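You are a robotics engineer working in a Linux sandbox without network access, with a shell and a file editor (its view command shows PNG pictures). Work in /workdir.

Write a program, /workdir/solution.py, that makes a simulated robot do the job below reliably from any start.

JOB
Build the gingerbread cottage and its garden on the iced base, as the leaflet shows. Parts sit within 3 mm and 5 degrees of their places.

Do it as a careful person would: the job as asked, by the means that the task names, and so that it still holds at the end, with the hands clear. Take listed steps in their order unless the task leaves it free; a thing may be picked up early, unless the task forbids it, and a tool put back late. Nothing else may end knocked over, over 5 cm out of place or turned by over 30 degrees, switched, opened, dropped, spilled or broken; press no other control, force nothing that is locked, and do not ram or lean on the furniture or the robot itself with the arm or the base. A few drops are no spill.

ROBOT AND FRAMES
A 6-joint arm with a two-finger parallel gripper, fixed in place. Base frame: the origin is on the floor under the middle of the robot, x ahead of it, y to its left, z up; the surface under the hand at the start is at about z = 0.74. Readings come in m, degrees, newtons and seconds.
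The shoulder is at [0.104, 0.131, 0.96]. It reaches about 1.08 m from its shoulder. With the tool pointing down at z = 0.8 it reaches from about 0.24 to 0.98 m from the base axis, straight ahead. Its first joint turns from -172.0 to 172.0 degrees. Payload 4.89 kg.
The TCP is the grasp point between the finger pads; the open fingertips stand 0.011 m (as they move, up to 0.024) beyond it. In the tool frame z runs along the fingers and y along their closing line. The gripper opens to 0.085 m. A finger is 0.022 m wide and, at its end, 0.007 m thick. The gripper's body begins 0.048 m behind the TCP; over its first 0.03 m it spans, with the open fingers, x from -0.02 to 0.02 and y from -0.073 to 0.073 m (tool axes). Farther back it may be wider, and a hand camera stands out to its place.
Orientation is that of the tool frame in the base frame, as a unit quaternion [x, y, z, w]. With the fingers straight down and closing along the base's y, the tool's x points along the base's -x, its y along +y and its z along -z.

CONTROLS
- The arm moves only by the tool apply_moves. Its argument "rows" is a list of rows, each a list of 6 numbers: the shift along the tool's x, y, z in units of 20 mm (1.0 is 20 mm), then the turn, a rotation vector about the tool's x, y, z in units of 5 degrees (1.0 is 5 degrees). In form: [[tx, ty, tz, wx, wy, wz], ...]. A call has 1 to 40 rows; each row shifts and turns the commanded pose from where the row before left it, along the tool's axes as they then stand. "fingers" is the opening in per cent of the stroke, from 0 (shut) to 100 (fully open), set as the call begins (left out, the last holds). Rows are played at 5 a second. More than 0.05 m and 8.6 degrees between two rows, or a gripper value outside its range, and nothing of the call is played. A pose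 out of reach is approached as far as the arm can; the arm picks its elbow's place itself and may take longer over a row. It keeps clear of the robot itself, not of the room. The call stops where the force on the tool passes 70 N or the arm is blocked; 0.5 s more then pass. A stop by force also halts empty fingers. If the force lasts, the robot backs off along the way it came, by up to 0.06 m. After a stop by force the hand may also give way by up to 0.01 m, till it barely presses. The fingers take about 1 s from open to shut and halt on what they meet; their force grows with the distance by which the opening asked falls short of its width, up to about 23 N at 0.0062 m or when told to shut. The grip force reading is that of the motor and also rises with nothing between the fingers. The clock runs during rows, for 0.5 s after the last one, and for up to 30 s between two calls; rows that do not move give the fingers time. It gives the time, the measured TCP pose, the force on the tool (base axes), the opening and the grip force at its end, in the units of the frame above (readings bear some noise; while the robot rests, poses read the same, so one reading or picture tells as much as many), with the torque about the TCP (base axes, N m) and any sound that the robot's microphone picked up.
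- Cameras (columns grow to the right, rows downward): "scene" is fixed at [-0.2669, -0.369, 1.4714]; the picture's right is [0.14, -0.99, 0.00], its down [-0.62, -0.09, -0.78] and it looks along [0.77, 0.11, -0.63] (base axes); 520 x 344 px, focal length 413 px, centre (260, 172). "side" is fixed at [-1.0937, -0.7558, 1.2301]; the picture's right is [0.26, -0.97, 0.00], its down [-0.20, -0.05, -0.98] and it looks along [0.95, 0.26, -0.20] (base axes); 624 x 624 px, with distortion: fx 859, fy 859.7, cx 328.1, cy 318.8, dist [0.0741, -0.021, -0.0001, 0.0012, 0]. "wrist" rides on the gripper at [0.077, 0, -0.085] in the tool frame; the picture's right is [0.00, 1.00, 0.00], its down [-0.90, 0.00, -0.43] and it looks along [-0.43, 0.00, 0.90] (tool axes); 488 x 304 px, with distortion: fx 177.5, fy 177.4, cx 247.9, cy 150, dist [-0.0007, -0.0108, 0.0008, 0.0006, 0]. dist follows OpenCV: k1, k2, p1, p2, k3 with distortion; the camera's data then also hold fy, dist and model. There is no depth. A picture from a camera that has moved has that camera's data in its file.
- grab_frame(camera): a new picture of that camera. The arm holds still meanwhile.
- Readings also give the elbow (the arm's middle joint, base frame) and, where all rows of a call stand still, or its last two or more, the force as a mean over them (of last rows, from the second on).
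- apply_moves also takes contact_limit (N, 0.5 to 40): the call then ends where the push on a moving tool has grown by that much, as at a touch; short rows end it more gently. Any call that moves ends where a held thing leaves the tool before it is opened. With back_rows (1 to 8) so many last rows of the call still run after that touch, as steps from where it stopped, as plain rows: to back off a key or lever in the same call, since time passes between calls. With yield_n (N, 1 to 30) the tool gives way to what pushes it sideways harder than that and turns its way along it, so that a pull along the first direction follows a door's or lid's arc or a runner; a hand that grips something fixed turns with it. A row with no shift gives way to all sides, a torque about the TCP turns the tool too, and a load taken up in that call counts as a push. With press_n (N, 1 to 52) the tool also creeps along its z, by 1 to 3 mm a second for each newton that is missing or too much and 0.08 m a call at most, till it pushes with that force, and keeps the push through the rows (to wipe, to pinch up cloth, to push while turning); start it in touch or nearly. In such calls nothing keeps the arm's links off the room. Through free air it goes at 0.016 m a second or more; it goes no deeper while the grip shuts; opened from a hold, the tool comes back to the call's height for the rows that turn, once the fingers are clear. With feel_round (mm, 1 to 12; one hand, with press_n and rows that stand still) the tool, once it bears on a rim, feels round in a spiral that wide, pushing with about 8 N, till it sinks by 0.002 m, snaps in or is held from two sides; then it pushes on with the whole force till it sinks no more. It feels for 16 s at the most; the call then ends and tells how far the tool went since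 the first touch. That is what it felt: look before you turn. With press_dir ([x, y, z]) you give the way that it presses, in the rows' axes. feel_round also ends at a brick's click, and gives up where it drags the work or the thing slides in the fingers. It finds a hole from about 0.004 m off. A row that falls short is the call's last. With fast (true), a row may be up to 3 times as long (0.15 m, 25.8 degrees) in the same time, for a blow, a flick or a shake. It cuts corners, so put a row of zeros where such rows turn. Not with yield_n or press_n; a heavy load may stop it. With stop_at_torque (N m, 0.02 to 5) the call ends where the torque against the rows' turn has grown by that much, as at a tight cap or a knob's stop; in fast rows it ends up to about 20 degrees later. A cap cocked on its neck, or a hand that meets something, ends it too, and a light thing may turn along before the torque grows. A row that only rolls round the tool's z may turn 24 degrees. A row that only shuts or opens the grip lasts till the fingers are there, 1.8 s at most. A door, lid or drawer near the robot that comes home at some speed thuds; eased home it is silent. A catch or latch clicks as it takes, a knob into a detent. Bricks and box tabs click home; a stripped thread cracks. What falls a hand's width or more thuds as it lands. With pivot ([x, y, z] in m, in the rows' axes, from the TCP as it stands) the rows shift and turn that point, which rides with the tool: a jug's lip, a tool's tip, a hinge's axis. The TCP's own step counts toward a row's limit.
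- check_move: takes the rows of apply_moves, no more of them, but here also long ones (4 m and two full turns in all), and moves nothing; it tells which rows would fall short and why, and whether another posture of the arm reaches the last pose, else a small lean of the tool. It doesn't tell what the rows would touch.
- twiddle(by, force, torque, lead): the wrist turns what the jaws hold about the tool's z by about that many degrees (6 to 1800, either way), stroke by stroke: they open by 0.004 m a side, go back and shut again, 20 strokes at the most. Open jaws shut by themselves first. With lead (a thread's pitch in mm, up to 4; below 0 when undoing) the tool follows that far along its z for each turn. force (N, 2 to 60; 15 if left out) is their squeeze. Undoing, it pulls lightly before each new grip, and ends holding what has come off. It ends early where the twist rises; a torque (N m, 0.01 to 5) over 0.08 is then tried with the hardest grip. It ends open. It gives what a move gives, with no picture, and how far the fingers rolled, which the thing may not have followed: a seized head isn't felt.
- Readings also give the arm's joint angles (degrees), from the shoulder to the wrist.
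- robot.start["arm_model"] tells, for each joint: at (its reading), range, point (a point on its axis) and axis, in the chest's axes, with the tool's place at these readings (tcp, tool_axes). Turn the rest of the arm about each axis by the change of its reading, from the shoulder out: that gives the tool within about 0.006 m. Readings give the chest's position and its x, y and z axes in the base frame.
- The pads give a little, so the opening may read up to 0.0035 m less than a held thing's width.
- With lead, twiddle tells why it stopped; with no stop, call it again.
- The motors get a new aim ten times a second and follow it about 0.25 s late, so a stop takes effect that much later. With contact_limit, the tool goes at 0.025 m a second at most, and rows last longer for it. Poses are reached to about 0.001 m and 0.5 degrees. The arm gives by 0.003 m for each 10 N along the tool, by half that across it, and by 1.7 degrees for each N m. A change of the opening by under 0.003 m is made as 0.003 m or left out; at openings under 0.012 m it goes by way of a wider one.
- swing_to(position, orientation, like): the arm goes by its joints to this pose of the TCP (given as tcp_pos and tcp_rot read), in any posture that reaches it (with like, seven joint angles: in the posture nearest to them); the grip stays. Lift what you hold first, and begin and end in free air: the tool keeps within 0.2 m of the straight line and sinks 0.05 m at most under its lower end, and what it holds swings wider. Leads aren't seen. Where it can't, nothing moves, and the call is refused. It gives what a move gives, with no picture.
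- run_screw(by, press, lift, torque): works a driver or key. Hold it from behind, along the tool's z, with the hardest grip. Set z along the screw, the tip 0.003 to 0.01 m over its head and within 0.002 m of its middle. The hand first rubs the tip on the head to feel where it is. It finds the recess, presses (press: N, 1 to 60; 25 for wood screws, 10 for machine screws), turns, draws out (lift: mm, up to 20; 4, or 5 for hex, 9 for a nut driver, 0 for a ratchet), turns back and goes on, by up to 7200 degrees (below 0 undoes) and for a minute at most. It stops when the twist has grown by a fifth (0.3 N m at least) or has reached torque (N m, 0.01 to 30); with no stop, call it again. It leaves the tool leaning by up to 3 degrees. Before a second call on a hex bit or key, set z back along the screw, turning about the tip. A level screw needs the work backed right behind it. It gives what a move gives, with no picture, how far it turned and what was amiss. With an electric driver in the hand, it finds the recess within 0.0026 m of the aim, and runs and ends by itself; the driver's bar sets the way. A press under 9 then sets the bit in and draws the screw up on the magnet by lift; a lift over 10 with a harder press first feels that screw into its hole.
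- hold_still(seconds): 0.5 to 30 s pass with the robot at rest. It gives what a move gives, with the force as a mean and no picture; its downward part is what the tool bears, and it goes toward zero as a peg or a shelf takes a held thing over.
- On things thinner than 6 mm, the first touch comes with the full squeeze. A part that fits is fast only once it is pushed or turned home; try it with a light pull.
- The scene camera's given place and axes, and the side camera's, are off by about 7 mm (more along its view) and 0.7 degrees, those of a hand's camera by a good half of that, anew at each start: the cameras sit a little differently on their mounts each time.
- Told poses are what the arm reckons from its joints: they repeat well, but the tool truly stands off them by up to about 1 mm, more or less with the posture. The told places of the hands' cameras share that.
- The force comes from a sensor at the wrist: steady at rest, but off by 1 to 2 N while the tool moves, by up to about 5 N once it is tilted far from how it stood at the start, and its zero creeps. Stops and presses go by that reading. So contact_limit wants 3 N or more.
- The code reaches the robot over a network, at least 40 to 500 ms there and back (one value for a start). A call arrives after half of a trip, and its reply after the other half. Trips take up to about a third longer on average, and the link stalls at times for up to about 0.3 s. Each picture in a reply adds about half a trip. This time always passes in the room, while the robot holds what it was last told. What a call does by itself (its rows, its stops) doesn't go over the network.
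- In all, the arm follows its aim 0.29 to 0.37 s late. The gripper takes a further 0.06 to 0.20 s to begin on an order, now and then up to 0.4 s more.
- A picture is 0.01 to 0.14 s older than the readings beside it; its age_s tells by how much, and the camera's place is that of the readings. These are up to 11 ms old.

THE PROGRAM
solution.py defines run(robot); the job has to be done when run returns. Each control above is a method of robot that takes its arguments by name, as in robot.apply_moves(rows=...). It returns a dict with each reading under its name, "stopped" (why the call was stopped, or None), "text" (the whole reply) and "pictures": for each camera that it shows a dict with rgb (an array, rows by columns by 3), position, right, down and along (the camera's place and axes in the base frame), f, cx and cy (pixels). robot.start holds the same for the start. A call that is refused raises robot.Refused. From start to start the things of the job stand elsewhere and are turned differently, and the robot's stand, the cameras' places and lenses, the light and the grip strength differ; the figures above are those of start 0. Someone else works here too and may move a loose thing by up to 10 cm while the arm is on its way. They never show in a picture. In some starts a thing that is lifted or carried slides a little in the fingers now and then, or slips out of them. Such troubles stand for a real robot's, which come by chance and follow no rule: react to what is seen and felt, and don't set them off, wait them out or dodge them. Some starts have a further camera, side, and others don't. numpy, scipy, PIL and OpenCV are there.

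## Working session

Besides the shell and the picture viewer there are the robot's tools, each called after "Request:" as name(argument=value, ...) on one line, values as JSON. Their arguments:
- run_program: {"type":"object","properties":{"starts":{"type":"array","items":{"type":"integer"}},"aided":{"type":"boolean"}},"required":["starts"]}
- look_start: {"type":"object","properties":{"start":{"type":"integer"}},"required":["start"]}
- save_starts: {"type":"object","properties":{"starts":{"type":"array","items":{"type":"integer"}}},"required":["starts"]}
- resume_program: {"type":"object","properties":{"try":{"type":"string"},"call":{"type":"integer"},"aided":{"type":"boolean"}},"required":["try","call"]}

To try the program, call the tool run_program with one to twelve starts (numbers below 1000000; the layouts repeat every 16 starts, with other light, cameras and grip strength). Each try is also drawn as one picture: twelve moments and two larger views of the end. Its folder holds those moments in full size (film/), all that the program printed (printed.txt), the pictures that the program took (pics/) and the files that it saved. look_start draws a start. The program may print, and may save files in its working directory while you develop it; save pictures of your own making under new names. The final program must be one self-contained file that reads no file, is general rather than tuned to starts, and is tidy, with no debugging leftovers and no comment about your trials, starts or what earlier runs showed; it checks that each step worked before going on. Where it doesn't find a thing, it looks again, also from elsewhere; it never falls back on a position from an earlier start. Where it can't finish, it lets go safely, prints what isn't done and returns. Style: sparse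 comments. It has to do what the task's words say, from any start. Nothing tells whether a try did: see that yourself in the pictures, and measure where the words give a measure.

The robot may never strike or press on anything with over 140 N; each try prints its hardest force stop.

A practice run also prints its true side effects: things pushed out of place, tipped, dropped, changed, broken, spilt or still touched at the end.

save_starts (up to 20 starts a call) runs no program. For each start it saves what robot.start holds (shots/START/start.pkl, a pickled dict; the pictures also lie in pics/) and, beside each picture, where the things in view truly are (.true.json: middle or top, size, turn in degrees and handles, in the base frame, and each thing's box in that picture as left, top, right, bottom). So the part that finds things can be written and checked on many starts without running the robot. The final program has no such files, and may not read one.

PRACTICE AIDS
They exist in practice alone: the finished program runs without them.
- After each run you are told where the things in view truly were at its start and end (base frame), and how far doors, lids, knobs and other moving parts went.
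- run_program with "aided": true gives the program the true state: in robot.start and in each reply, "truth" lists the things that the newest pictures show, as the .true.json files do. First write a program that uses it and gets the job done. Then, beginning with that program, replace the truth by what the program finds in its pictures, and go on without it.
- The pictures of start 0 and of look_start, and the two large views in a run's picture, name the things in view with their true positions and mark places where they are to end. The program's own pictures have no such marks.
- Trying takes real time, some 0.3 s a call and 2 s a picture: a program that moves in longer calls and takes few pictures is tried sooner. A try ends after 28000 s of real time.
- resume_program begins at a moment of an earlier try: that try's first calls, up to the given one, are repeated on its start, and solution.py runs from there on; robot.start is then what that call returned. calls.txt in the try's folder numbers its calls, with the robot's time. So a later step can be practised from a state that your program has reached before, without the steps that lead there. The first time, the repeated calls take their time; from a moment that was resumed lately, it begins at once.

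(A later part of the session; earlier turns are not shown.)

Request:
run_program(starts=[12,3,6], aided=true)

```text
start 12: the program ran to its end; ended at 678 s after 372 calls; force stops 0; side effects: cottage back is still touched; picture: runs/039_start12/film.png
truly, at the start (base frame, m): gingerbread wall middle [0.597, -0.103, 0.783], turned -135.0 degrees; gingerbread wall middle [0.647, -0.152, 0.783], turned -135.0 degrees; door gable middle [0.696, -0.202, 0.809], turned -135.0 degrees; window gable middle [0.746, -0.251, 0.809], turned -135.0 degrees; gingerbread roof middle [0.223, -0.491, 0.763], turned -45.0 degrees; gingerbread roof middle [0.293, -0.562, 0.763], turned -45.0 degrees; striped candy stick middle [0.177, -0.608, 0.77], turned -135.0 degrees; notched tree biscuit middle [0.371, -0.619, 0.791], turned -135.0 degrees; pointed tree biscuit middle [0.3, -0.689, 0.802], turned -135.0 degrees; orange lollipop middle [0.826, -0.231, 0.756], turned 159.0 degrees; iced cottage base middle [0.456, -0.385, 0.759], turned -135.0 degrees; grey biscuit board middle [0.456, -0.385, 0.755], turned -135.0 degrees
truly, at the end (base frame, m): gingerbread wall middle [0.597, -0.103, 0.783], turned -135.0 degrees; gingerbread wall middle [0.647, -0.152, 0.783], turned -135.0 degrees; door gable middle [0.696, -0.202, 0.809], turned -135.0 degrees; window gable middle [0.745, -0.251, 0.809], turned -135.0 degrees; gingerbread roof middle [0.223, -0.491, 0.763], turned -45.0 degrees; gingerbread roof middle [0.293, -0.562, 0.763], turned -45.0 degrees; striped candy stick middle [0.177, -0.608, 0.77], turned -135.0 degrees; notched tree biscuit middle [0.371, -0.619, 0.791], turned -135.0 degrees; pointed tree biscuit middle [0.3,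 -0.689, 0.802], turned -135.0 degrees; orange lollipop middle [0.823, -0.23, 0.756], turned 157.0 degrees; cottage leaflet middle [0.892, -0.419, 0.873], turned -139.0 degrees; grey biscuit board middle [0.456, -0.385, 0.755], turned -135.0 degrees; iced cottage base middle [0.456, -0.385, 0.759], turned -135.0 degrees
                                                                                                                                                                                                                                                                                                                                                                                                                                                                                                                                                                                                                                                                                                                                                                                                                                                                                                                                                                                                                                                                                                                                                                                                                                                                                                                                                                                                                                                                                                                                                                                                                                                                                                                                                                                                                                                                                                                                                                                                                                                                                                                                                              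                                                                                                                                                                                                                                                  
END t=677 cpu 6 views 12 not done: ['right wall', 'left wall', 'window gable', 'door gable', 'left roof', 'right roof', 'candy stick', 'notched tree', 'pointed tree', 'lollipop']

start 3: the program ran to its end; ended at 683 s after 372 calls; force stops 0; side effects: cottage back is still touched; picture: runs/039_start3/film.png
truly, at the start (base frame, m): gingerbread wall middle [0.704, 0.004, 0.783], turned -135.0 degrees; gingerbread wall middle [0.753, -0.046, 0.783], turned -135.0 degrees; door gable middle [0.803, -0.095, 0.809], turned -135.0 degrees; window gable middle [0.852, -0.145, 0.809], turned -135.0 degrees; gingerbread roof middle [0.313, -0.363, 0.763], turned 57.0 degrees; gingerbread roof middle [0.4, -0.456, 0.763], turned -45.0 degrees; striped candy stick middle [0.283, -0.502, 0.77], turned -135.0 degrees; notched tree biscuit middle [0.477, -0.513, 0.791], turned -135.0 degrees; pointed tree biscuit middle [0.407, -0.583, 0.802], turned -135.0 degrees; orange lollipop middle [0.7, -0.189, 0.761], turned 168.0 degrees; iced cottage base middle [0.562, -0.279, 0.759], turned -135.0 degrees; grey biscuit board middle [0.562, -0.279, 0.755], turned -135.0 degrees
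truly, at the end (base frame, m): gingerbread wall middle [0.704, 0.004, 0.783], turned -135.0 degrees; gingerbread wall middle [0.753, -0.046, 0.783], turned -135.0 degrees; door gable middle [0.803, -0.095, 0.809], turned -135.0 degrees; window gable middle [0.852, -0.146, 0.809], turned -135.0 degrees; gingerbread roof middle [0.313, -0.363, 0.763], turned 57.0 degrees; gingerbread roof middle [0.4, -0.456, 0.763], turned -45.0 degrees; striped candy stick middle [0.283, -0.502, 0.77], turned -135.0 degrees; notched tree biscuit middle [0.477, -0.513, 0.791], turned -135.0 degrees; pointed tree biscuit middle [0.407, -0.583, 0.802], turned -135.0 degrees; orange lollipop middle [0.7, -0.189, 0.761], turned 169.0 degrees; cottage leaflet middle [0.937, -0.363, 0.873], turned -136.0 degrees; grey biscuit board middle [0.562, -0.279, 0.755], turned -135.0 degrees; iced cottage base middle [0.562, -0.279, 0.759], turned -135.0 degrees
                                                                                                                                                                                                                                                                                                                                                                                                                                                                                                                                                                                                                                                                                                                                                                                                                                                                                                                                                                                                                                                                                                                                                                                                                                                                                                                                                                                                                                                                                                           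                                                                                                                                                                                                                                                                                                                                                                                                                                                                                                                                                                                                                                                                                                                                                                                                                                                                                                     
END t=683 cpu 6 views 12 not done: ['right wall', 'left wall', 'window gable', 'door gable', 'left roof', 'right roof', 'candy stick', 'notched tree', 'pointed tree', 'lollipop']

start 6: the program ran to its end; ended at 686 s after 372 calls; force stops 0; side effects: cottage back is still touched; picture: runs/039_start6/film.png
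truly, at the start (base frame, m): gingerbread wall middle [0.668, -0.103, 0.783], turned -135.0 degrees; gingerbread wall middle [0.718, -0.152, 0.783], turned -135.0 degrees; door gable middle [0.767, -0.202, 0.809], turned -135.0 degrees; window gable middle [0.817, -0.251, 0.809], turned -135.0 degrees; gingerbread roof middle [0.279, -0.473, 0.763], turned 107.0 degrees; gingerbread roof middle [0.188, -0.631, 0.763], turned -134.0 degrees; striped candy stick middle [0.247, -0.608, 0.77], turned -135.0 degrees; notched tree biscuit middle [0.442, -0.619, 0.791], turned -135.0 degrees; pointed tree biscuit middle [0.371, -0.689, 0.802], turned -135.0 degrees; orange lollipop middle [0.687, -0.418, 0.758], turned -102.0 degrees; iced cottage base middle [0.527, -0.385, 0.759], turned -135.0 degrees
truly, at the end (base frame, m): gingerbread wall middle [0.668, -0.103, 0.783], turned -135.0 degrees; gingerbread wall middle [0.718, -0.152, 0.783], turned -135.0 degrees; door gable middle [0.767, -0.202, 0.809], turned -135.0 degrees; window gable middle [0.817, -0.251, 0.809], turned -135.0 degrees; gingerbread roof middle [0.279, -0.473, 0.763], turned 106.0 degrees; gingerbread roof middle [0.188, -0.631, 0.763], turned -134.0 degrees; striped candy stick middle [0.247, -0.608, 0.77], turned -135.0 degrees; notched tree biscuit middle [0.442, -0.619, 0.791], turned -135.0 degrees; pointed tree biscuit middle [0.371, -0.689, 0.802], turned -135.0 degrees; orange lollipop middle [0.687, -0.421, 0.757], turned -104.0 degrees; cottage leaflet middle [0.976, -0.45, 0.873], turned -124.0 degrees; grey biscuit board middle [0.527, -0.385, 0.755], turned -135.0 degrees; iced cottage base middle [0.527, -0.385, 0.759], turned -135.0 degrees
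                                                                                                                                                                                                                                                                                                                                                                                                                                                                                                                                                                                                                                                                                                                                                                                                                                                                                                                                                                                                                                                                                                                                                                                                                                                                                                                                                                                                                                                                                                                                                                                                                                                                                                                                                                                                                                                                                                                                                                                                                                                                                                                                                                                                                                                                                                                                                                                                                
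END t=686 cpu 7 views 12 not done: ['right wall', 'left wall', 'window gable', 'door gable', 'left roof', 'right roof', 'candy stick', 'notched tree', 'pointed tree', 'lollipop']
```

```bash
cd /workdir && for s in 12 3 6; do echo "# $s"; grep -E "^(EMPTY|GABLE)" runs/039_start$s/printed.txt; done
```

```text
# 12
EMPTY 10.5 7.0 10.1>6.5/0.0 10.4>6.1/0.0 10.1>6.1/0.1 10.1>6.5/0.0 10.4>7.2/0.0 10.1>6.5/0.1
EMPTY 10.5 6.7 10.4>7.2/0.1 10.1>6.1/0.1 10.1>6.5/0.1 10.4>6.8/0.1 10.1>6.5/0.1 10.4>6.1/0.0
EMPTY 12 7.0 12.0>6.1/0.1 12.0>6.1/0.1 12.0>6.5/0.1 11.6>6.8/0.2 12.0>6.1/0.1 12.0>6.5/0.1
EMPTY 12 6.7 11.2>6.5/0.1 11.6>7.2/0.1 12.0>6.5/0.0 11.6>6.8/0.0 12.0>6.1/0.0 12.0>6.1/0.1
EMPTY 14 7.0 14.1>6.5/0.1 13.1>6.8/0.0 13.7>7.6/0.1 13.7>7.2/0.1 13.1>6.5/0.1 13.7>7.2/0.0
EMPTY 14 6.7 14.1>6.5/0.1 13.7>6.8/0.1 14.1>6.1/0.0 14.1>6.1/0.0 14.1>6.1/0.0 14.1>6.5/0.1
EMPTY 20 7.0 19.2>6.8/0.1 19.6>7.6/0.1 19.6>7.2/0.0 19.2>6.8/0.0 19.9>7.6/0.1 19.6>7.6/0.0
EMPTY 20 6.7 19.6>7.2/0.1 19.9>6.1/0.0 19.2>6.5/0.0 19.2>6.8/0.1 19.6>5.5/0.1 19.6>7.6/0.1
GABLE 10.5 7.6 10.4>7.2/0.3 10.1>8.4/0.0 10.4>6.8/1.4 9.7>7.6/0.1 10.8>7.6/0.1 10.8>7.6/0.1 10.8>6.8/1.3 9.7>8.0/0.1
GABLE 10.5 7.3 10.1>6.8/2.6 10.8>6.8/1.6 9.7>8.0/0.1 10.4>7.6/0.1 10.4>7.2/0.0 10.4>6.8/1.0 10.1>8.0/0.0 10.1>7.6/0.0
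GABLE 10.5 7.0 10.4>7.6/0.1 10.4>7.2/0.1 10.1>6.8/1.4 9.7>7.6/0.1 10.8>6.8/1.1 9.7>6.8/2.5 10.8>6.8/1.7 9.7>7.6/0.2
GABLE 10.5 6.7 10.4>6.8/0.0 10.1>6.8/2.1 10.8>6.8/3.2 10.8>7.2/0.0 10.4>7.2/0.1 10.4>6.8/1.4 9.7>6.8/1.9 9.7>7.2/0.0
GABLE 10.5 6.4 10.4>7.2/0.1 10.1>6.8/2.0 9.7>6.8/3.6 10.8>6.8/3.8 10.4>6.8/1.8 9.7>6.8/3.5 10.8>6.8/3.7 10.4>6.8/4.4
GABLE 10.5 6.1 10.4>6.8/5.0 10.4>6.8/5.5 10.4>6.8/2.9 10.8>6.8/3.4 10.4>6.8/5.6 10.4>6.8/4.0 10.4>6.8/5.9 10.4>6.8/5.2
GABLE 10.5 5.8 10.4>6.8/6.0 10.4>6.8/5.8 10.4>6.8/5.6 10.4>6.8/5.4 10.4>6.8/6.0 10.4>6.8/5.9 10.4>6.8/6.2 10.4>6.8/6.0
GABLE 10.5 5.4 10.4>6.8/6.3 10.4>6.8/5.6 10.4>6.8/6.0 10.4>6.8/6.0 10.4>6.8/6.2 10.4>6.8/6.1 10.4>6.8/6.3 10.4>6.8/5.6
GABLE 14 7.6 13.1>6.8/0.4 14.1>8.0/0.1 14.1>8.0/0.0 14.1>8.4/0.1 13.1>6.8/0.7 14.1>8.0/0.1 14.1>8.0/0.1 14.1>8.4/0.0
GABLE 14 7.3 13.1>6.8/0.5 14.1>8.0/0.0 14.1>7.6/0.0 13.7>7.6/0.1 13.7>7.2/0.0 13.1>6.8/1.0 14.1>7.6/0.0 13.7>7.6/0.0
GABLE 14 7.0 13.7>7.2/0.2 13.1>6.8/0.2 14.1>6.8/2.6 13.7>7.6/0.0 13.7>6.8/0.0 14.1>6.8/2.7 13.7>7.6/0.0 13.7>7.2/0.1
GABLE 14 6.7 14.1>6.8/1.9 13.7>6.8/3.6 13.7>7.2/0.1 13.1>6.8/1.2 14.1>6.8/3.0 13.7>7.2/0.1 13.1>6.8/0.3 14.1>6.8/2.5
GABLE 14 6.4 13.7>6.8/4.3 13.7>7.2/0.1 14.1>6.8/1.1 14.1>6.8/3.3 13.7>6.8/4.7 13.7>7.2/0.0 14.1>6.8/1.9 13.7>6.8/3.7
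GABLE 14 6.1 13.7>6.8/5.1 13.7>6.8/5.3 13.7>6.8/6.1 13.7>6.8/5.9 13.7>6.8/6.1 13.7>6.1/32.3 14.1>6.5/1.2 13.1>6.8/0.1
GABLE 14 5.8 14.1>6.5/2.3 13.1>6.5/5.5 14.1>6.5/0.9 13.7>6.5/4.3 14.1>6.5/0.7 13.7>6.5/4.4 14.1>6.5/0.3 13.7>6.5/3.7
GABLE 14 5.4 14.1>6.5/6.5 14.1>5.5/36.6 14.1>6.5/1.1 13.1>6.1/5.2 14.1>6.5/0.5 13.1>6.1/5.7 14.1>6.5/1.2 13.1>6.1/5.7
# 3
EMPTY 10.5 7.0 10.8>6.0/0.0 10.0>6.4/0.2 10.4>7.6/0.0 10.8>7.2/0.0 10.4>6.8/0.0 10.8>7.2/0.0
EMPTY 10.5 6.7 10.4>7.2/0.1 10.0>6.4/0.2 10.4>6.0/0.0 10.0>6.0/0.0 10.0>6.8/0.1 10.8>7.2/0.0
EMPTY 12 7.0 11.6>6.8/0.1 12.0>6.0/0.1 12.0>5.6/0.1 12.0>7.6/0.1 11.6>7.6/0.1 11.6>6.8/0.0
EMPTY 12 6.7 12.0>6.0/0.0 12.0>6.0/0.1 12.0>6.4/0.2 11.2>6.8/0.1 11.6>7.6/0.0 11.6>6.8/0.1
EMPTY 14 7.0 14.0>6.0/0.0 14.0>6.0/0.0 14.0>6.0/0.0 14.0>6.0/0.1 14.0>6.0/0.0 14.0>6.0/0.1
EMPTY 14 6.7 14.0>6.4/0.0 13.2>6.8/0.0 14.0>5.6/0.1 14.0>5.6/0.0 13.6>7.6/0.0 13.6>6.8/0.1
EMPTY 20 7.0 20.0>6.0/0.0 20.0>6.0/0.1 19.2>6.4/0.0 19.2>6.8/0.0 19.6>7.6/0.0 19.6>7.2/0.0
EMPTY 20 6.7 19.2>6.4/0.1 19.6>7.2/0.2 19.2>6.4/0.0 19.2>6.4/0.1 19.6>7.2/0.0 19.2>6.4/0.2
GABLE 10.5 7.6 10.4>6.8/0.5 10.0>8.0/0.1 10.0>8.0/0.1 10.0>8.4/0.0 10.4>7.6/0.1 10.8>7.2/0.0 10.4>8.0/0.1 10.0>6.8/1.9
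GABLE 10.5 7.3 9.6>8.0/0.0 10.0>8.0/0.2 10.0>6.8/1.6 9.6>7.2/0.0 10.4>7.2/0.0 10.4>6.8/1.7 9.6>8.0/0.1 10.0>6.8/1.9
GABLE 10.5 7.0 9.6>7.6/0.1 10.4>6.8/1.8 10.8>6.8/1.3 10.0>6.8/0.6 10.0>6.8/2.5 9.6>6.8/1.8 9.6>6.8/3.3 10.8>6.8/1.4
GABLE 10.5 6.7 9.6>6.8/2.2 10.8>6.8/1.2 10.0>6.8/3.7 10.8>6.8/1.6 9.6>6.8/4.6 10.4>7.2/0.1 10.4>6.8/0.6 10.0>6.8/0.1
GABLE 10.5 6.4 10.0>6.8/2.3 10.8>6.8/3.7 10.4>6.8/4.4 10.8>6.8/5.0 10.4>6.8/4.8 10.4>6.8/3.9 10.4>7.2/0.2 10.0>6.8/4.6
GABLE 10.5 6.1 10.4>6.8/5.5 10.4>6.8/5.8 10.4>6.8/5.7 10.4>6.8/2.7 10.8>6.8/3.8 10.4>6.8/5.6 10.4>6.8/5.2 10.4>6.8/4.6
GABLE 10.5 5.8 10.4>6.8/5.0 10.4>6.8/5.8 10.4>6.8/5.5 10.4>6.8/5.9 10.4>6.8/5.8 10.4>6.8/5.2 10.4>6.8/6.5 10.4>6.8/5.9
GABLE 10.5 5.4 10.4>6.8/5.3 10.4>6.8/5.5 10.4>6.8/6.3 10.4>6.8/6.4 10.4>6.8/5.6 10.4>6.8/5.8 10.4>6.8/5.4 10.4>6.8/5.7
GABLE 14 7.6 13.6>7.2/0.0 14.0>8.0/0.0 14.0>6.8/2.2 14.0>7.6/0.0 13.6>7.6/0.0 13.6>7.2/0.0 13.2>6.8/1.1 14.0>7.6/0.1
GABLE 14 7.3 13.6>7.6/0.0 13.6>7.6/0.0 13.6>7.2/0.1 14.0>6.8/2.2 13.6>7.6/0.1 13.6>7.2/0.1 13.2>6.8/1.4 14.0>8.0/0.1
GABLE 14 7.0 14.0>6.8/2.6 13.6>7.6/0.1 13.6>7.2/0.3 14.0>6.8/2.3 13.6>7.6/0.0 13.6>7.2/0.0 13.2>6.8/1.2 14.0>6.8/3.8
GABLE 14 6.7 13.6>7.6/0.1 13.6>6.8/0.0 14.0>6.8/2.3 13.6>6.8/4.3 13.6>7.2/0.1 13.2>6.8/0.6 14.0>6.8/3.2 13.6>7.6/0.1
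GABLE 14 6.4 13.6>6.8/0.0 14.0>6.8/2.3 13.6>6.8/3.7 13.6>6.8/5.0 13.6>7.2/0.2 14.0>6.8/1.0 14.0>6.8/4.0 13.6>6.8/4.9
GABLE 14 6.1 13.6>6.8/5.5 13.6>6.8/4.8 13.6>6.8/5.4 13.6>6.8/6.0 13.6>6.8/5.4 13.6>6.8/5.1 13.6>6.8/5.8 13.6>6.8/6.0
GABLE 14 5.8 13.6>6.8/5.6 13.6>6.8/5.7 13.6>6.8/5.7 13.6>6.8/5.7 13.6>6.8/5.4 13.6>6.8/6.0 13.6>6.8/5.9 13.6>6.8/5.8
GABLE 14 5.4 13.6>6.8/6.0 13.6>6.8/5.2 13.6>6.8/5.5 13.6>6.8/5.5 13.6>6.8/6.0 13.6>6.8/5.5 13.6>6.8/5.8 13.6>6.8/5.4
# 6
EMPTY 10.5 7.0 10.5>6.6/0.0 10.9>6.2/0.0 10.5>7.0/0.0 10.1>7.0/0.1 10.1>6.6/0.1 10.9>6.6/0.2
EMPTY 10.5 6.7 10.1>5.9/0.1 10.1>7.4/0.0 10.5>5.9/0.1 10.1>6.6/0.0 10.9>5.9/0.3 9.7>7.4/0.1
EMPTY 12 7.0 11.7>6.6/0.1 12.1>5.9/0.2 12.1>5.5/0.0 11.7>7.4/0.1 11.7>7.0/0.1 11.3>6.6/0.0
EMPTY 12 6.7 11.7>5.5/0.1 11.7>7.0/0.1 11.3>6.6/0.2 11.7>5.5/0.0 11.7>7.4/0.0 11.7>6.6/0.0
EMPTY 14 7.0 14.0>5.9/0.1 14.0>5.9/0.0 14.0>5.9/0.1 14.0>5.9/0.0 14.0>5.9/0.0 14.0>6.2/0.1
EMPTY 14 6.7 13.3>6.6/0.0 13.7>7.4/0.1 13.7>6.6/0.0 14.0>5.9/0.0 14.0>5.9/0.1 14.0>5.9/0.1
EMPTY 20 7.0 19.9>5.9/0.1 19.1>6.2/0.0 19.1>6.2/0.0 19.5>7.0/0.0 19.1>6.6/0.0 19.5>7.0/0.1
EMPTY 20 6.7 19.1>6.6/0.0 19.5>5.5/0.0 19.5>7.0/0.1 19.1>6.2/0.1 19.5>6.6/0.1 19.9>5.9/0.0
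GABLE 10.5 7.6 10.1>7.0/0.1 10.5>7.4/0.1 10.9>7.4/0.1 10.5>8.2/0.1 10.1>8.2/0.1 10.1>7.4/0.1 10.5>7.4/0.1 9.7>7.0/0.1
GABLE 10.5 7.3 10.5>7.4/0.2 10.5>7.0/0.0 10.1>6.6/1.7 9.7>7.0/0.0 10.5>6.6/1.0 10.1>7.4/0.0 10.9>6.6/1.1 10.1>7.4/0.1
GABLE 10.5 7.0 10.9>6.6/1.4 9.7>7.4/0.1 10.5>7.0/0.1 10.1>6.6/1.1 9.7>7.4/0.0 10.5>6.6/1.3 10.1>6.6/0.8 10.1>6.6/1.8
GABLE 10.5 6.7 9.7>7.0/0.1 10.5>6.6/2.5 10.9>6.6/0.5 10.1>6.6/2.4 9.7>7.0/0.2 10.5>7.0/1.4 10.1>6.6/1.2 9.7>7.0/0.9
GABLE 10.5 6.4 10.1>6.6/1.6 9.7>7.0/0.6 10.1>6.6/1.4 9.7>7.0/0.1 10.5>7.0/0.0 10.1>6.6/1.2 9.7>6.6/2.7 10.9>6.6/2.0
GABLE 10.5 6.1 9.7>6.6/2.6 9.7>6.6/1.9 9.7>6.6/2.8 10.9>6.6/3.2 10.9>6.6/2.4 9.7>6.6/3.1 10.9>6.6/2.6 10.9>6.6/3.0
GABLE 10.5 5.8 10.9>6.6/2.5 10.9>6.6/2.4 10.9>6.6/2.0 9.7>6.6/2.6 10.9>6.6/2.6 10.9>6.6/2.1 9.7>6.6/3.3 10.9>6.6/2.3
GABLE 10.5 5.4 10.9>6.6/2.2 10.9>6.6/2.6 9.7>6.6/16.9 10.1>6.6/17.5 10.9>6.6/16.6 10.1>6.6/16.8 10.1>6.6/1.9 9.7>6.6/2.9
GABLE 14 7.6 13.7>7.4/0.1 13.7>7.0/0.1 14.0>8.2/0.1 14.0>6.6/1.3 14.0>8.2/0.0 14.0>8.2/0.0 14.0>8.2/0.0 14.0>8.2/0.1
GABLE 14 7.3 14.0>8.2/0.1 14.0>8.2/0.0 14.0>8.2/0.0 14.0>8.2/0.0 14.0>6.6/1.0 14.0>8.2/0.1 14.0>7.4/0.1 13.7>7.4/0.1
GABLE 14 7.0 13.7>7.4/0.1 13.7>7.0/0.1 14.0>6.6/1.8 14.0>6.6/2.4 13.7>7.4/0.0 13.7>7.4/0.1 13.7>7.0/0.0 14.0>6.6/1.2
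GABLE 14 6.7 14.0>6.6/1.7 14.0>6.6/1.9 13.7>6.6/2.2 13.7>6.6/1.4 13.7>6.6/2.2 13.7>6.6/1.8 13.7>6.6/2.4 13.7>6.6/2.6
GABLE 14 6.4 13.7>6.6/2.3 13.7>6.6/2.6 13.7>6.6/2.0 13.7>6.6/2.5 13.7>6.6/1.9 13.7>6.6/2.8 13.7>6.6/2.3 13.7>6.6/3.0
GABLE 14 6.1 13.7>6.6/1.8 13.7>6.6/1.9 13.7>6.6/2.2 13.7>6.6/2.4 13.7>6.6/2.3 13.7>6.6/1.6 13.7>6.6/2.6 13.7>6.6/2.3
GABLE 14 5.8 13.7>6.6/2.7 13.7>6.6/2.3 13.7>6.6/2.0 13.7>6.6/2.1 13.7>6.6/2.4 13.7>6.6/2.3 13.7>6.6/2.0 13.7>6.6/1.9
GABLE 14 5.4 13.7>6.6/2.4 13.7>6.6/2.1 13.7>6.6/2.3 13.7>6.6/2.3 13.7>6.6/2.2 13.7>6.6/2.2 13.7>6.6/2.5 13.7>6.6/2.3
```

```bash
cd /workdir && cat build.sh && wc -l src/*.py && cat src/40_bench.py
```

```text
#!/bin/bash
cd /workdir
cat src/[0-9]*.py > core.py
if [ "$1" = final ]; then cp core.py solution.py; else cat core.py src/dbg.py $1 > solution.py; fi
python3 -c "import solution"
  265 src/10_geometry.py
  387 src/20_vision.py
  153 src/30_arm.py
  374 src/40_bench.py
  684 src/50_parts.py
   99 src/dbg.py
 1962 total


# ---------------------------------------------------------------- the robot at the board

CAMERA = frame((77, 0, -85), (0, -25.5, 0))
DOWN = frame(turn=(0, 180, 0))
HALF_TURN = yawed((0, 0, 0), 180)
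RACKS = [frame((-300, y, 0)) for y in (-100, -30, 40, 110)]
GROUND = [(box(1000, 1000, -60, -BOARD_THICKNESS), frame()), (box(420, 150, -BOARD_THICKNESS, 0), frame())]
LEAFLET = Prism([(215, -10), (350, 270), (500, 270), (500, -10)], 600), yawed((0, 0, 0), 90)
FITTINGS = [(box(128, 98, 0, ICING - 2), frame()), (box(13, 13, 0, 20), frame((-210, -100, 0))),
            *[(box(70, 12, 0, 12), rack) for rack in RACKS],
            *[(box(44, 12, 0, 12), frame((x, 105, 0))) for x in (225, 325)],
            *[(box(14, 6, 0, 18), frame((355, y, 0))) for y in (-78, -2)]]
FRONT_WAY = (-160, -120), (110, -120)
BACK_WAY = (-160, 125), (110, 125)
SPARE_ICING = np.array([85, 0, ICING])
CARRY_HEIGHT = 22
CARRY_STEP = 14


def hand_down(point, heading):
    """The tool pointing down, with its camera looking toward the heading."""
    return yawed(point, heading) @ DOWN


def tilt(tool):
    return angle(tool[:3, 2], -UP)


def viewpoint(target, heading, elevation, distance, dip):
    """With dip, the target shows by so much above the picture's middle, away from the fingers."""
    return yawed(target, heading) @ frame(turn=(0, 90 + elevation, 0)) @ frame((0, 0, -distance), (0, dip, 0)) @ inv(CAMERA)


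def placed(pose, balls):
    return np.column_stack([carry(pose, balls[:, :3]), balls[:, 3]])


def distances(points, things):
    return np.min([shape.distance(carry(inv(pose), points)) for shape, pose in things], axis=0)


def clearance(balls, things):
    return (distances(balls[:, :3], things) - balls[:, 3]).min()


def rim_points(shape):
    return np.vstack([shape.edges(1e4 * np.array(eye))[::2, :3] for eye in ((0, 1, 0), (1, 0.5, -1))])


class Grip:
    """The tool's pose in a part's frame, the part's width there, and how open and from how far back the hand comes.

    The fingers shut by each of the bites in turn past the width, till their force is firm.
    """
    slack, bites, firm, drop = 15, (3,), 0, 0

    def __init__(self, pose, width, opening, back):
        self.pose, self.width, self.opening = pose, width, opening
        self.lead = -back * UP

    def enter(self, arm, tool):
        return arm.feel(tool, 5, 5) < 2

    def way_out(self, tool):
        return self.lead * 1.2


class Clasp(Grip):
    """Takes a biscuit by its faces."""
    bites, firm = (3, 3.5, 3.5), 9

    def __init__(self, pose, back):
        super().__init__(pose, 7, 24, back)


class Pinch(Grip):
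    """Takes a lying biscuit by the edges of an ear, with the hand leaning toward the ear's end.

    The ear's frame has x toward that end and z out of the biscuit's face. The biscuit springs back
    when it is let go, so that is done just clear of the ground.
    """
    bites, firm, drop = (2, 2, 2.5, 3), 10.5, 4

    def __init__(self, ear, lean, width, opening, slack):
        sine, cosine = np.sin(np.radians(lean)), np.cos(np.radians(lean))
        corner = ear @ frame((min(22 * cosine, 6.2 * cosine / max(sine, 0.1)), 0, 0.5), (0, lean, 0))
        super().__init__(corner @ hand_down((-11, 0, fingertip(opening)), 0), width, opening, 0)
        self.along, _, self.out = (inv(self.pose) @ ear)[:3, :3].T
        self.lead, self.slack = 30 * self.out, slack
        self.rise = 1.3 + (fingertip(width) - fingertip(opening)) * cosine

    def enter(self, arm, tool):
        for aside in (0, 1.2, -1.2):
            goal = tool @ frame((0, aside, 0))
            if aside:
                arm.move(goal @ frame(self.lead), goal @ frame(0.5 * self.lead), step=8)
            if arm.feel(goal @ frame(-5.5 * self.out), 3) < 5.5:
                arm.move(arm.aim @ frame(self.rise * self.out))
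                return True
        return False

    def way_out(self, tool):
        return 40 * max(self.along, self.out, key=lambda way: tool[2, :3] @ way)


class Bench:
    """Knows the board's pose and the parts; load is the part in the hand and held its pose in the tool frame."""

    def __init__(self, robot):
        self.arm = Arm(robot)
        self.first_pictures = robot.start['pictures']
        self.mount, self.tint = np.eye(4), 1.0
        self.board = self.load = self.held = self.grip = None
        self.parts, self.tried = [], []

    def on_board(self, things):
        return [(shape, self.board @ pose) for shape, pose in things]

    def known(self, *but):
        return [(part.shape, part.pose) for part in self.parts
                if part.pose is not None and part is not self.load and part not in but]

    def things(self, *but):
        return self.on_board([*GROUND, LEAFLET, *FITTINGS]) + self.known(*but)

    def screens(self, *but):
        """All that may hide an edge in a picture."""
        load = [(self.load.shape, self.arm.tool @ self.held)] if self.load and self.load not in but else []
        return self.on_board(FITTINGS) + self.known(*but) + load

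    def spread(self, opening):
        """Sets the empty fingers, higher up if they have no room for that."""
        arm = self.arm
        if abs(arm.opening - opening) > 2:
            if opening > arm.opening and clearance(placed(arm.aim, hand_balls(opening)), self.things()) < 4:
                arm.move(raised(arm.aim, 50))
            arm.fingers(opening)

    def look(self):
        return View(self.arm.picture('wrist'), self.mount, self.arm.tool, self.arm.opening, self.tint)

    def look_at(self, point, heading, elevation=64.5, distance=200, dip=0):
        """A picture of the point from the nearest viewpoint that is free; the heading is in the board frame."""
        target = carry(inv(self.board), point)
        changes = itertools.product((0, 25, -25, 50, -50, 90, -90), (0, 10, -10, 20), (0, 40, -40, 80))
        for turn, lower, farther in sorted(changes, key=lambda k: abs(k[0]) / 2 + abs(k[1]) + abs(k[2]) / 4):
            plan = self.plan(self.board @ viewpoint(target, heading + turn, elevation - lower, distance + farther, dip), 8)
            if plan:
                self.arm.move(*plan)
                return self.look()
        raise Trouble('no viewpoint is free')

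    def overviews(self, first):
        """Pairs of wide pictures: of this place first, then of the whole board from two sides."""
        self.spread(80)
        first = carry(inv(self.board), first) * (1, 1, 0)
        targets = sorted([(-330, 0, 0), (-160, 0, 0), (0, -110, 0), (0, 120, 0), (150, 0, 0), (340, 0, 0)],
                         key=lambda target: np.linalg.norm(target - first))
        for target, heading in [(first, 90), (first, 0), *itertools.product(targets, [90]), *itertools.product(targets, [150])]:
            beside = carry(self.board @ yawed(target, heading), [(0, 60, 0), (0, -60, 0)])
            with contextlib.suppress(Trouble):
                yield [self.look_at(point, heading, 68, 290, 10) for point in beside]

    def find_base(self):
        arm = self.arm
        height = TABLE + BOARD_THICKNESS
        views = [View(picture, tool=arm.tool if name == 'wrist' else None, opening=arm.opening)
                 for name, picture in self.first_pictures.items()]
        guesses = sorted((spot_base(view, height, arm.tool[:2, 3], 750, 6) for view in views), key=lambda g: -g[0])
        spots = [pose[:2, 3] for score, pose in guesses if score > 0.4]
        spots += [600 * np.array([np.cos(a), np.sin(a)]) for a in np.radians([-30, 0, -60, 30])]
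        for spot in spots:
            goal = hand_down((*(spot - 40 * unit(spot)), height + 280), np.degrees(np.arctan2(spot[1], spot[0])))
            if arm.route(arm.tool, arm.joints, goal) is None:
                continue
            arm.move(goal)
            view = self.look()
            score, board = spot_base(view, height, spot, 330, 3)
            if score > 0.45:
                board, share = refine([view], BASE_TOP, board, (10, 10, 20, 0, 0, 5), reaches=(4, 3, 2, 1.5))
                if share > 0.6:
                    return board
        raise Trouble('the iced base was not found')

    def survey(self):
        """Finds the base, calibrates the hand's camera on it and takes the grey of the board."""
        self.board = self.find_base()
        views, boards = [], []
        for heading, elevation in ((90, 85), (90, 52), (0, 75), (-30, 58), (180, 60), (170, 82)):
            view = self.look_at(carry(self.board, ICING * UP), heading, elevation, 185)
            board = search([view], BASE_TOP, around(self.board, x=(10, 1), y=(10, 1), z=(8, 4)))
            board, share = refine([view], BASE_TOP, board, (5, 5, 8, 2, 2, 2), reaches=(4, 3, 2, 1.5))
            if share > 0.5:
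                views.append(view)
                boards.append(board)
        if len(views) < 4:
            raise Trouble('the iced base was not seen well enough')
        self.mount, self.board, miss = calibrate(views, boards, self.board)
        if miss > 0.5:
            raise Trouble('the views of the base do not agree')
        bare = carry(self.board, [(x, y, 0) for x in span(160, 20) for y in (-130, 130)])
        grey = np.median(np.vstack([colours[seen] for colours, seen in (view.colours(bare) for view in views)]), 0)
        self.tint = np.array([1, 1, 0.92]) * grey[1] / grey

    def board_in(self, view):
        """The board's pose as this picture shows it, which cancels the arm's own error here."""
        board, share = refine([view], BASE_TOP, self.board, (1, 1, 0.5, 0, 0, 0.2), self.screens())
        return board if share > 0.5 else self.board

    def tool_balls(self):
        balls = hand_balls(self.arm.opening)
        if self.load:
            rims = carry(self.held, self.load.rims)
            balls = np.vstack([balls, np.column_stack([rims, np.zeros(len(rims))])])
        return balls

    def room(self, stations, balls, things):
        return clearance(np.vstack([np.vstack([placed(pose, balls), self.arm.link_balls(joints)])
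                                    for pose, joints in stations]), things)

    def legs(self, corners):
        """The stations on each leg of a way through these poses, or None where the joints don't allow it."""
        pose, joints, legs = self.arm.tool, self.arm.joints, []
        for corner in corners:
            found = self.arm.route(pose, joints, corner)
            if found is None:
                return None
            legs.append(found[2])
            pose, joints = found[2][-1]
        return legs

    def plan(self, goal, margin=2.0, via=None, then=None):
        """The lowest free way to the goal: up, across and down. The arm has to have room for a last move to then."""
        arm, things, balls = self.arm, self.things(), self.tool_balls()
        if clearance(placed(goal, balls), things) < margin:
            return None
        low, high = sorted((arm.aim[2, 3], goal[2, 3]))
        for height in (low, high, *np.arange(high + 20, self.board[2, 3] + 330, 20)):
            for marks in ([] if via is None else [[arm.aim, via, goal]]) + [[arm.aim, goal]]:
                corners = [raised(pose, max(height - pose[2, 3], 0)) for pose in marks] + [goal]
                legs = self.legs(corners + [goal if then is None else then])
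                if (legs and all(at_ease(leg[-1][1]) for leg in legs[-2:])
                        and clearance(arm.link_balls(legs[-1][-1][1]), things) > 2
                        and self.room(sum(legs[1:-2], []), balls, things) > 12
                        and self.room(legs[-2], balls, things) >= margin):
                    return [c for c, last in zip(corners, [arm.aim] + corners) if max(gap(c, last)) > 0.01] or [goal]
        return None

    def travel(self, goals, **options):
        """Goes to the first of these poses that has a free way, and gives its index."""
        for index, goal in enumerate(goals):
            plan = self.plan(goal, **options)
            if plan:
                self.arm.move(*plan, step=CARRY_STEP if self.load else TRAVEL_STEP)
                return index
        raise Trouble('no way is free')

    def haul(self, spot, sides=(FRONT_WAY, BACK_WAY)):
        """Carries the load low to a spot beside its place, round the cottage if need be; not if it is nearer as it is."""
        arm, pose = self.arm, inv(self.board) @ self.arm.aim @ self.held
        here, place = pose[:2, 3], self.load.place[:2, 3]
        if np.linalg.norm(here - place) < np.linalg.norm(spot - place) + 30:
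            return
        things, balls = self.things(), self.tool_balls()
        rise = max(ICING + CARRY_HEIGHT - carry(pose, self.load.rims)[:, 2].min(), 0)
        hand = frame((*-here, rise)) @ pose @ inv(self.held)
        for side, yaw in itertools.product(sides, (0, 45, -45, 90, -90, 135, -135, 180)):
            ways = [np.array([here, *corners, spot]) for count in range(3) for corners in itertools.permutations(side, count)]
            for way in sorted(ways, key=lambda way: np.linalg.norm(np.diff(way, axis=0), axis=1).sum()):
                corners = [self.board @ yawed((*point, 0), yaw * (k > 0)) @ hand for k, point in enumerate(way)]
                if min(clearance(placed(corner, balls), things) for corner in corners[1:]) > 10:
                    legs = self.legs(corners)
                    if legs and at_ease(legs[-1][-1][1]) and self.room(sum(legs[1:], []), balls, things) > 10:
                        return arm.move(*corners, step=CARRY_STEP)

    def reach(self, part, grips):
        """Brings the open hand to the first grip that has room, and gives it. Those that were tried before come last."""
        arm, things = self.arm, self.things(part)
        for grip in sorted(grips, key=lambda grip: sum(max(gap(part.pose @ grip.pose, old)) < 6 for old in self.tried)):
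            tool, balls = part.pose @ grip.pose, hand_balls(grip.opening)
            if min(clearance(placed(tool @ frame(k * grip.lead), balls), things) for k in (0, 0.5)) > 1:
                self.spread(grip.opening)
                plan = self.plan(tool @ frame(grip.lead), then=tool)
                if plan:
                    self.tried.append(tool)
                    arm.move(*plan)
                    return grip
        return None

    def grasp(self, part, grip):
        arm, tool = self.arm, part.pose @ grip.pose
        arm.move(tool @ frame(0.85 * grip.lead))
        if not grip.enter(arm, tool):
            raise Trouble('the fingers met something')
        bites, firm = ((0.3, 0.5, 0.6, 0.6), 2) if part.fragile else (grip.bites, grip.firm)
        for bite in bites:
            if firm:
                arm.fingers(min(grip.width + 7, grip.opening))
            arm.fingers(grip.width - bite, rows=5)
            if arm.squeeze > firm:
                break
        if arm.squeeze < 0.8 or abs(arm.opening - grip.width) > 2.9:
            raise Trouble('the fingers did not close on it')
        self.load, self.held, self.grip, arm.holding = part, inv(arm.tool) @ part.pose, grip, True

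    def unload(self):
        self.load.pose = self.arm.tool @ self.held
        self.load, self.held, self.arm.holding, self.arm.guard = None, None, False, {}

    def release(self):
        """Opens the fingers and draws them back."""
        arm, grip = self.arm, self.grip
        self.unload()
        arm.fingers(min(grip.width + grip.slack, 85))
        arm.move(arm.aim @ frame(grip.way_out(arm.aim)), step=8)

    def free_spots(self):
        """Roomy spots on the board, the best first, and last one on the base."""
        spots = np.array([(x, y, 0.0) for x in range(-390, 391, 15) for y in range(-120, 121, 15)])
        points = carry(self.board, spots)
        room = np.min([distances(points + 8 * UP, self.things()[len(GROUND):]), 440 - abs(spots[:, 0]),
                       175 - abs(spots[:, 1]), np.full(len(spots), 75)], axis=0)
        chosen = []
        for spot in spots[np.argsort(0.08 * np.linalg.norm(points - self.arm.tool[:3, 3], axis=1) - room)[:400]]:
            if all(np.linalg.norm(spot - other) > 40 for other in chosen):
                chosen.append(spot)
        return chosen[:10] + [SPARE_ICING]

    def bring_to_rest(self, attitudes):
        """Takes the load over a free spot, in the first of these attitudes that suits the hand. Gives its pose down there."""
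        things, balls, spots = self.things(), self.tool_balls(), self.free_spots()
        for attitude in attitudes:
            points = carry(attitude, self.load.rims)
            centred = frame(-np.r_[(points.min(0) + points.max(0))[:2] / 2, points[:, 2].min()]) @ attitude
            for spot in spots if tilt(attitude @ inv(self.held)) < 68 else []:
                poses = [yawed(spot, yaw) @ centred for yaw in range(0, 360, 15)]
                for pose in sorted(poses, key=lambda pose: 2 * pose[1, 2] - (pose @ inv(self.held))[1, 2]):
                    goal = self.board @ pose @ inv(self.held)
                    if clearance(placed(raised(goal, 10), balls), things) > 8:
                        plan = self.plan(raised(goal, 25), then=goal)
                        if plan:
                            self.arm.move(*plan, step=CARRY_STEP)
                            return self.board @ pose
        raise Trouble('no spot is free to put it down')

    def set_down(self, pose):
        goal = pose @ inv(self.held)
        self.arm.move(raised(goal, 15), step=8)
        for _ in range(3):
            if self.arm.feel(raised(goal, -4), 3) < 8:
                break
        if self.grip.drop:
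            self.arm.move(raised(self.arm.aim, self.grip.drop))
        self.release()

    def lose_load(self):
        part = self.load
        self.unload()
        part.forget()

    def back_off(self):
        """Gets the hand clear after a step that failed."""
        arm = self.arm
        if not self.load and self.grip and arm.opening < self.grip.width + 1:
            arm.fingers(min(self.grip.width + self.grip.slack, 85))
        shifts = [25 * UP] if self.load else [-30 * arm.aim[:3, 2], 50 * UP]
        if not at_ease(arm.joints):
            shifts.append(40 * unit((self.board - arm.aim)[:3, 3] * (1, 1, 0)))
        for shift in shifts:
            goal = frame(shift) @ arm.aim
            if goal[2, 3] < self.board[2, 3] + 260 and arm.route(arm.tool, arm.joints, goal):
                arm.feel(goal, 10, 5)
```

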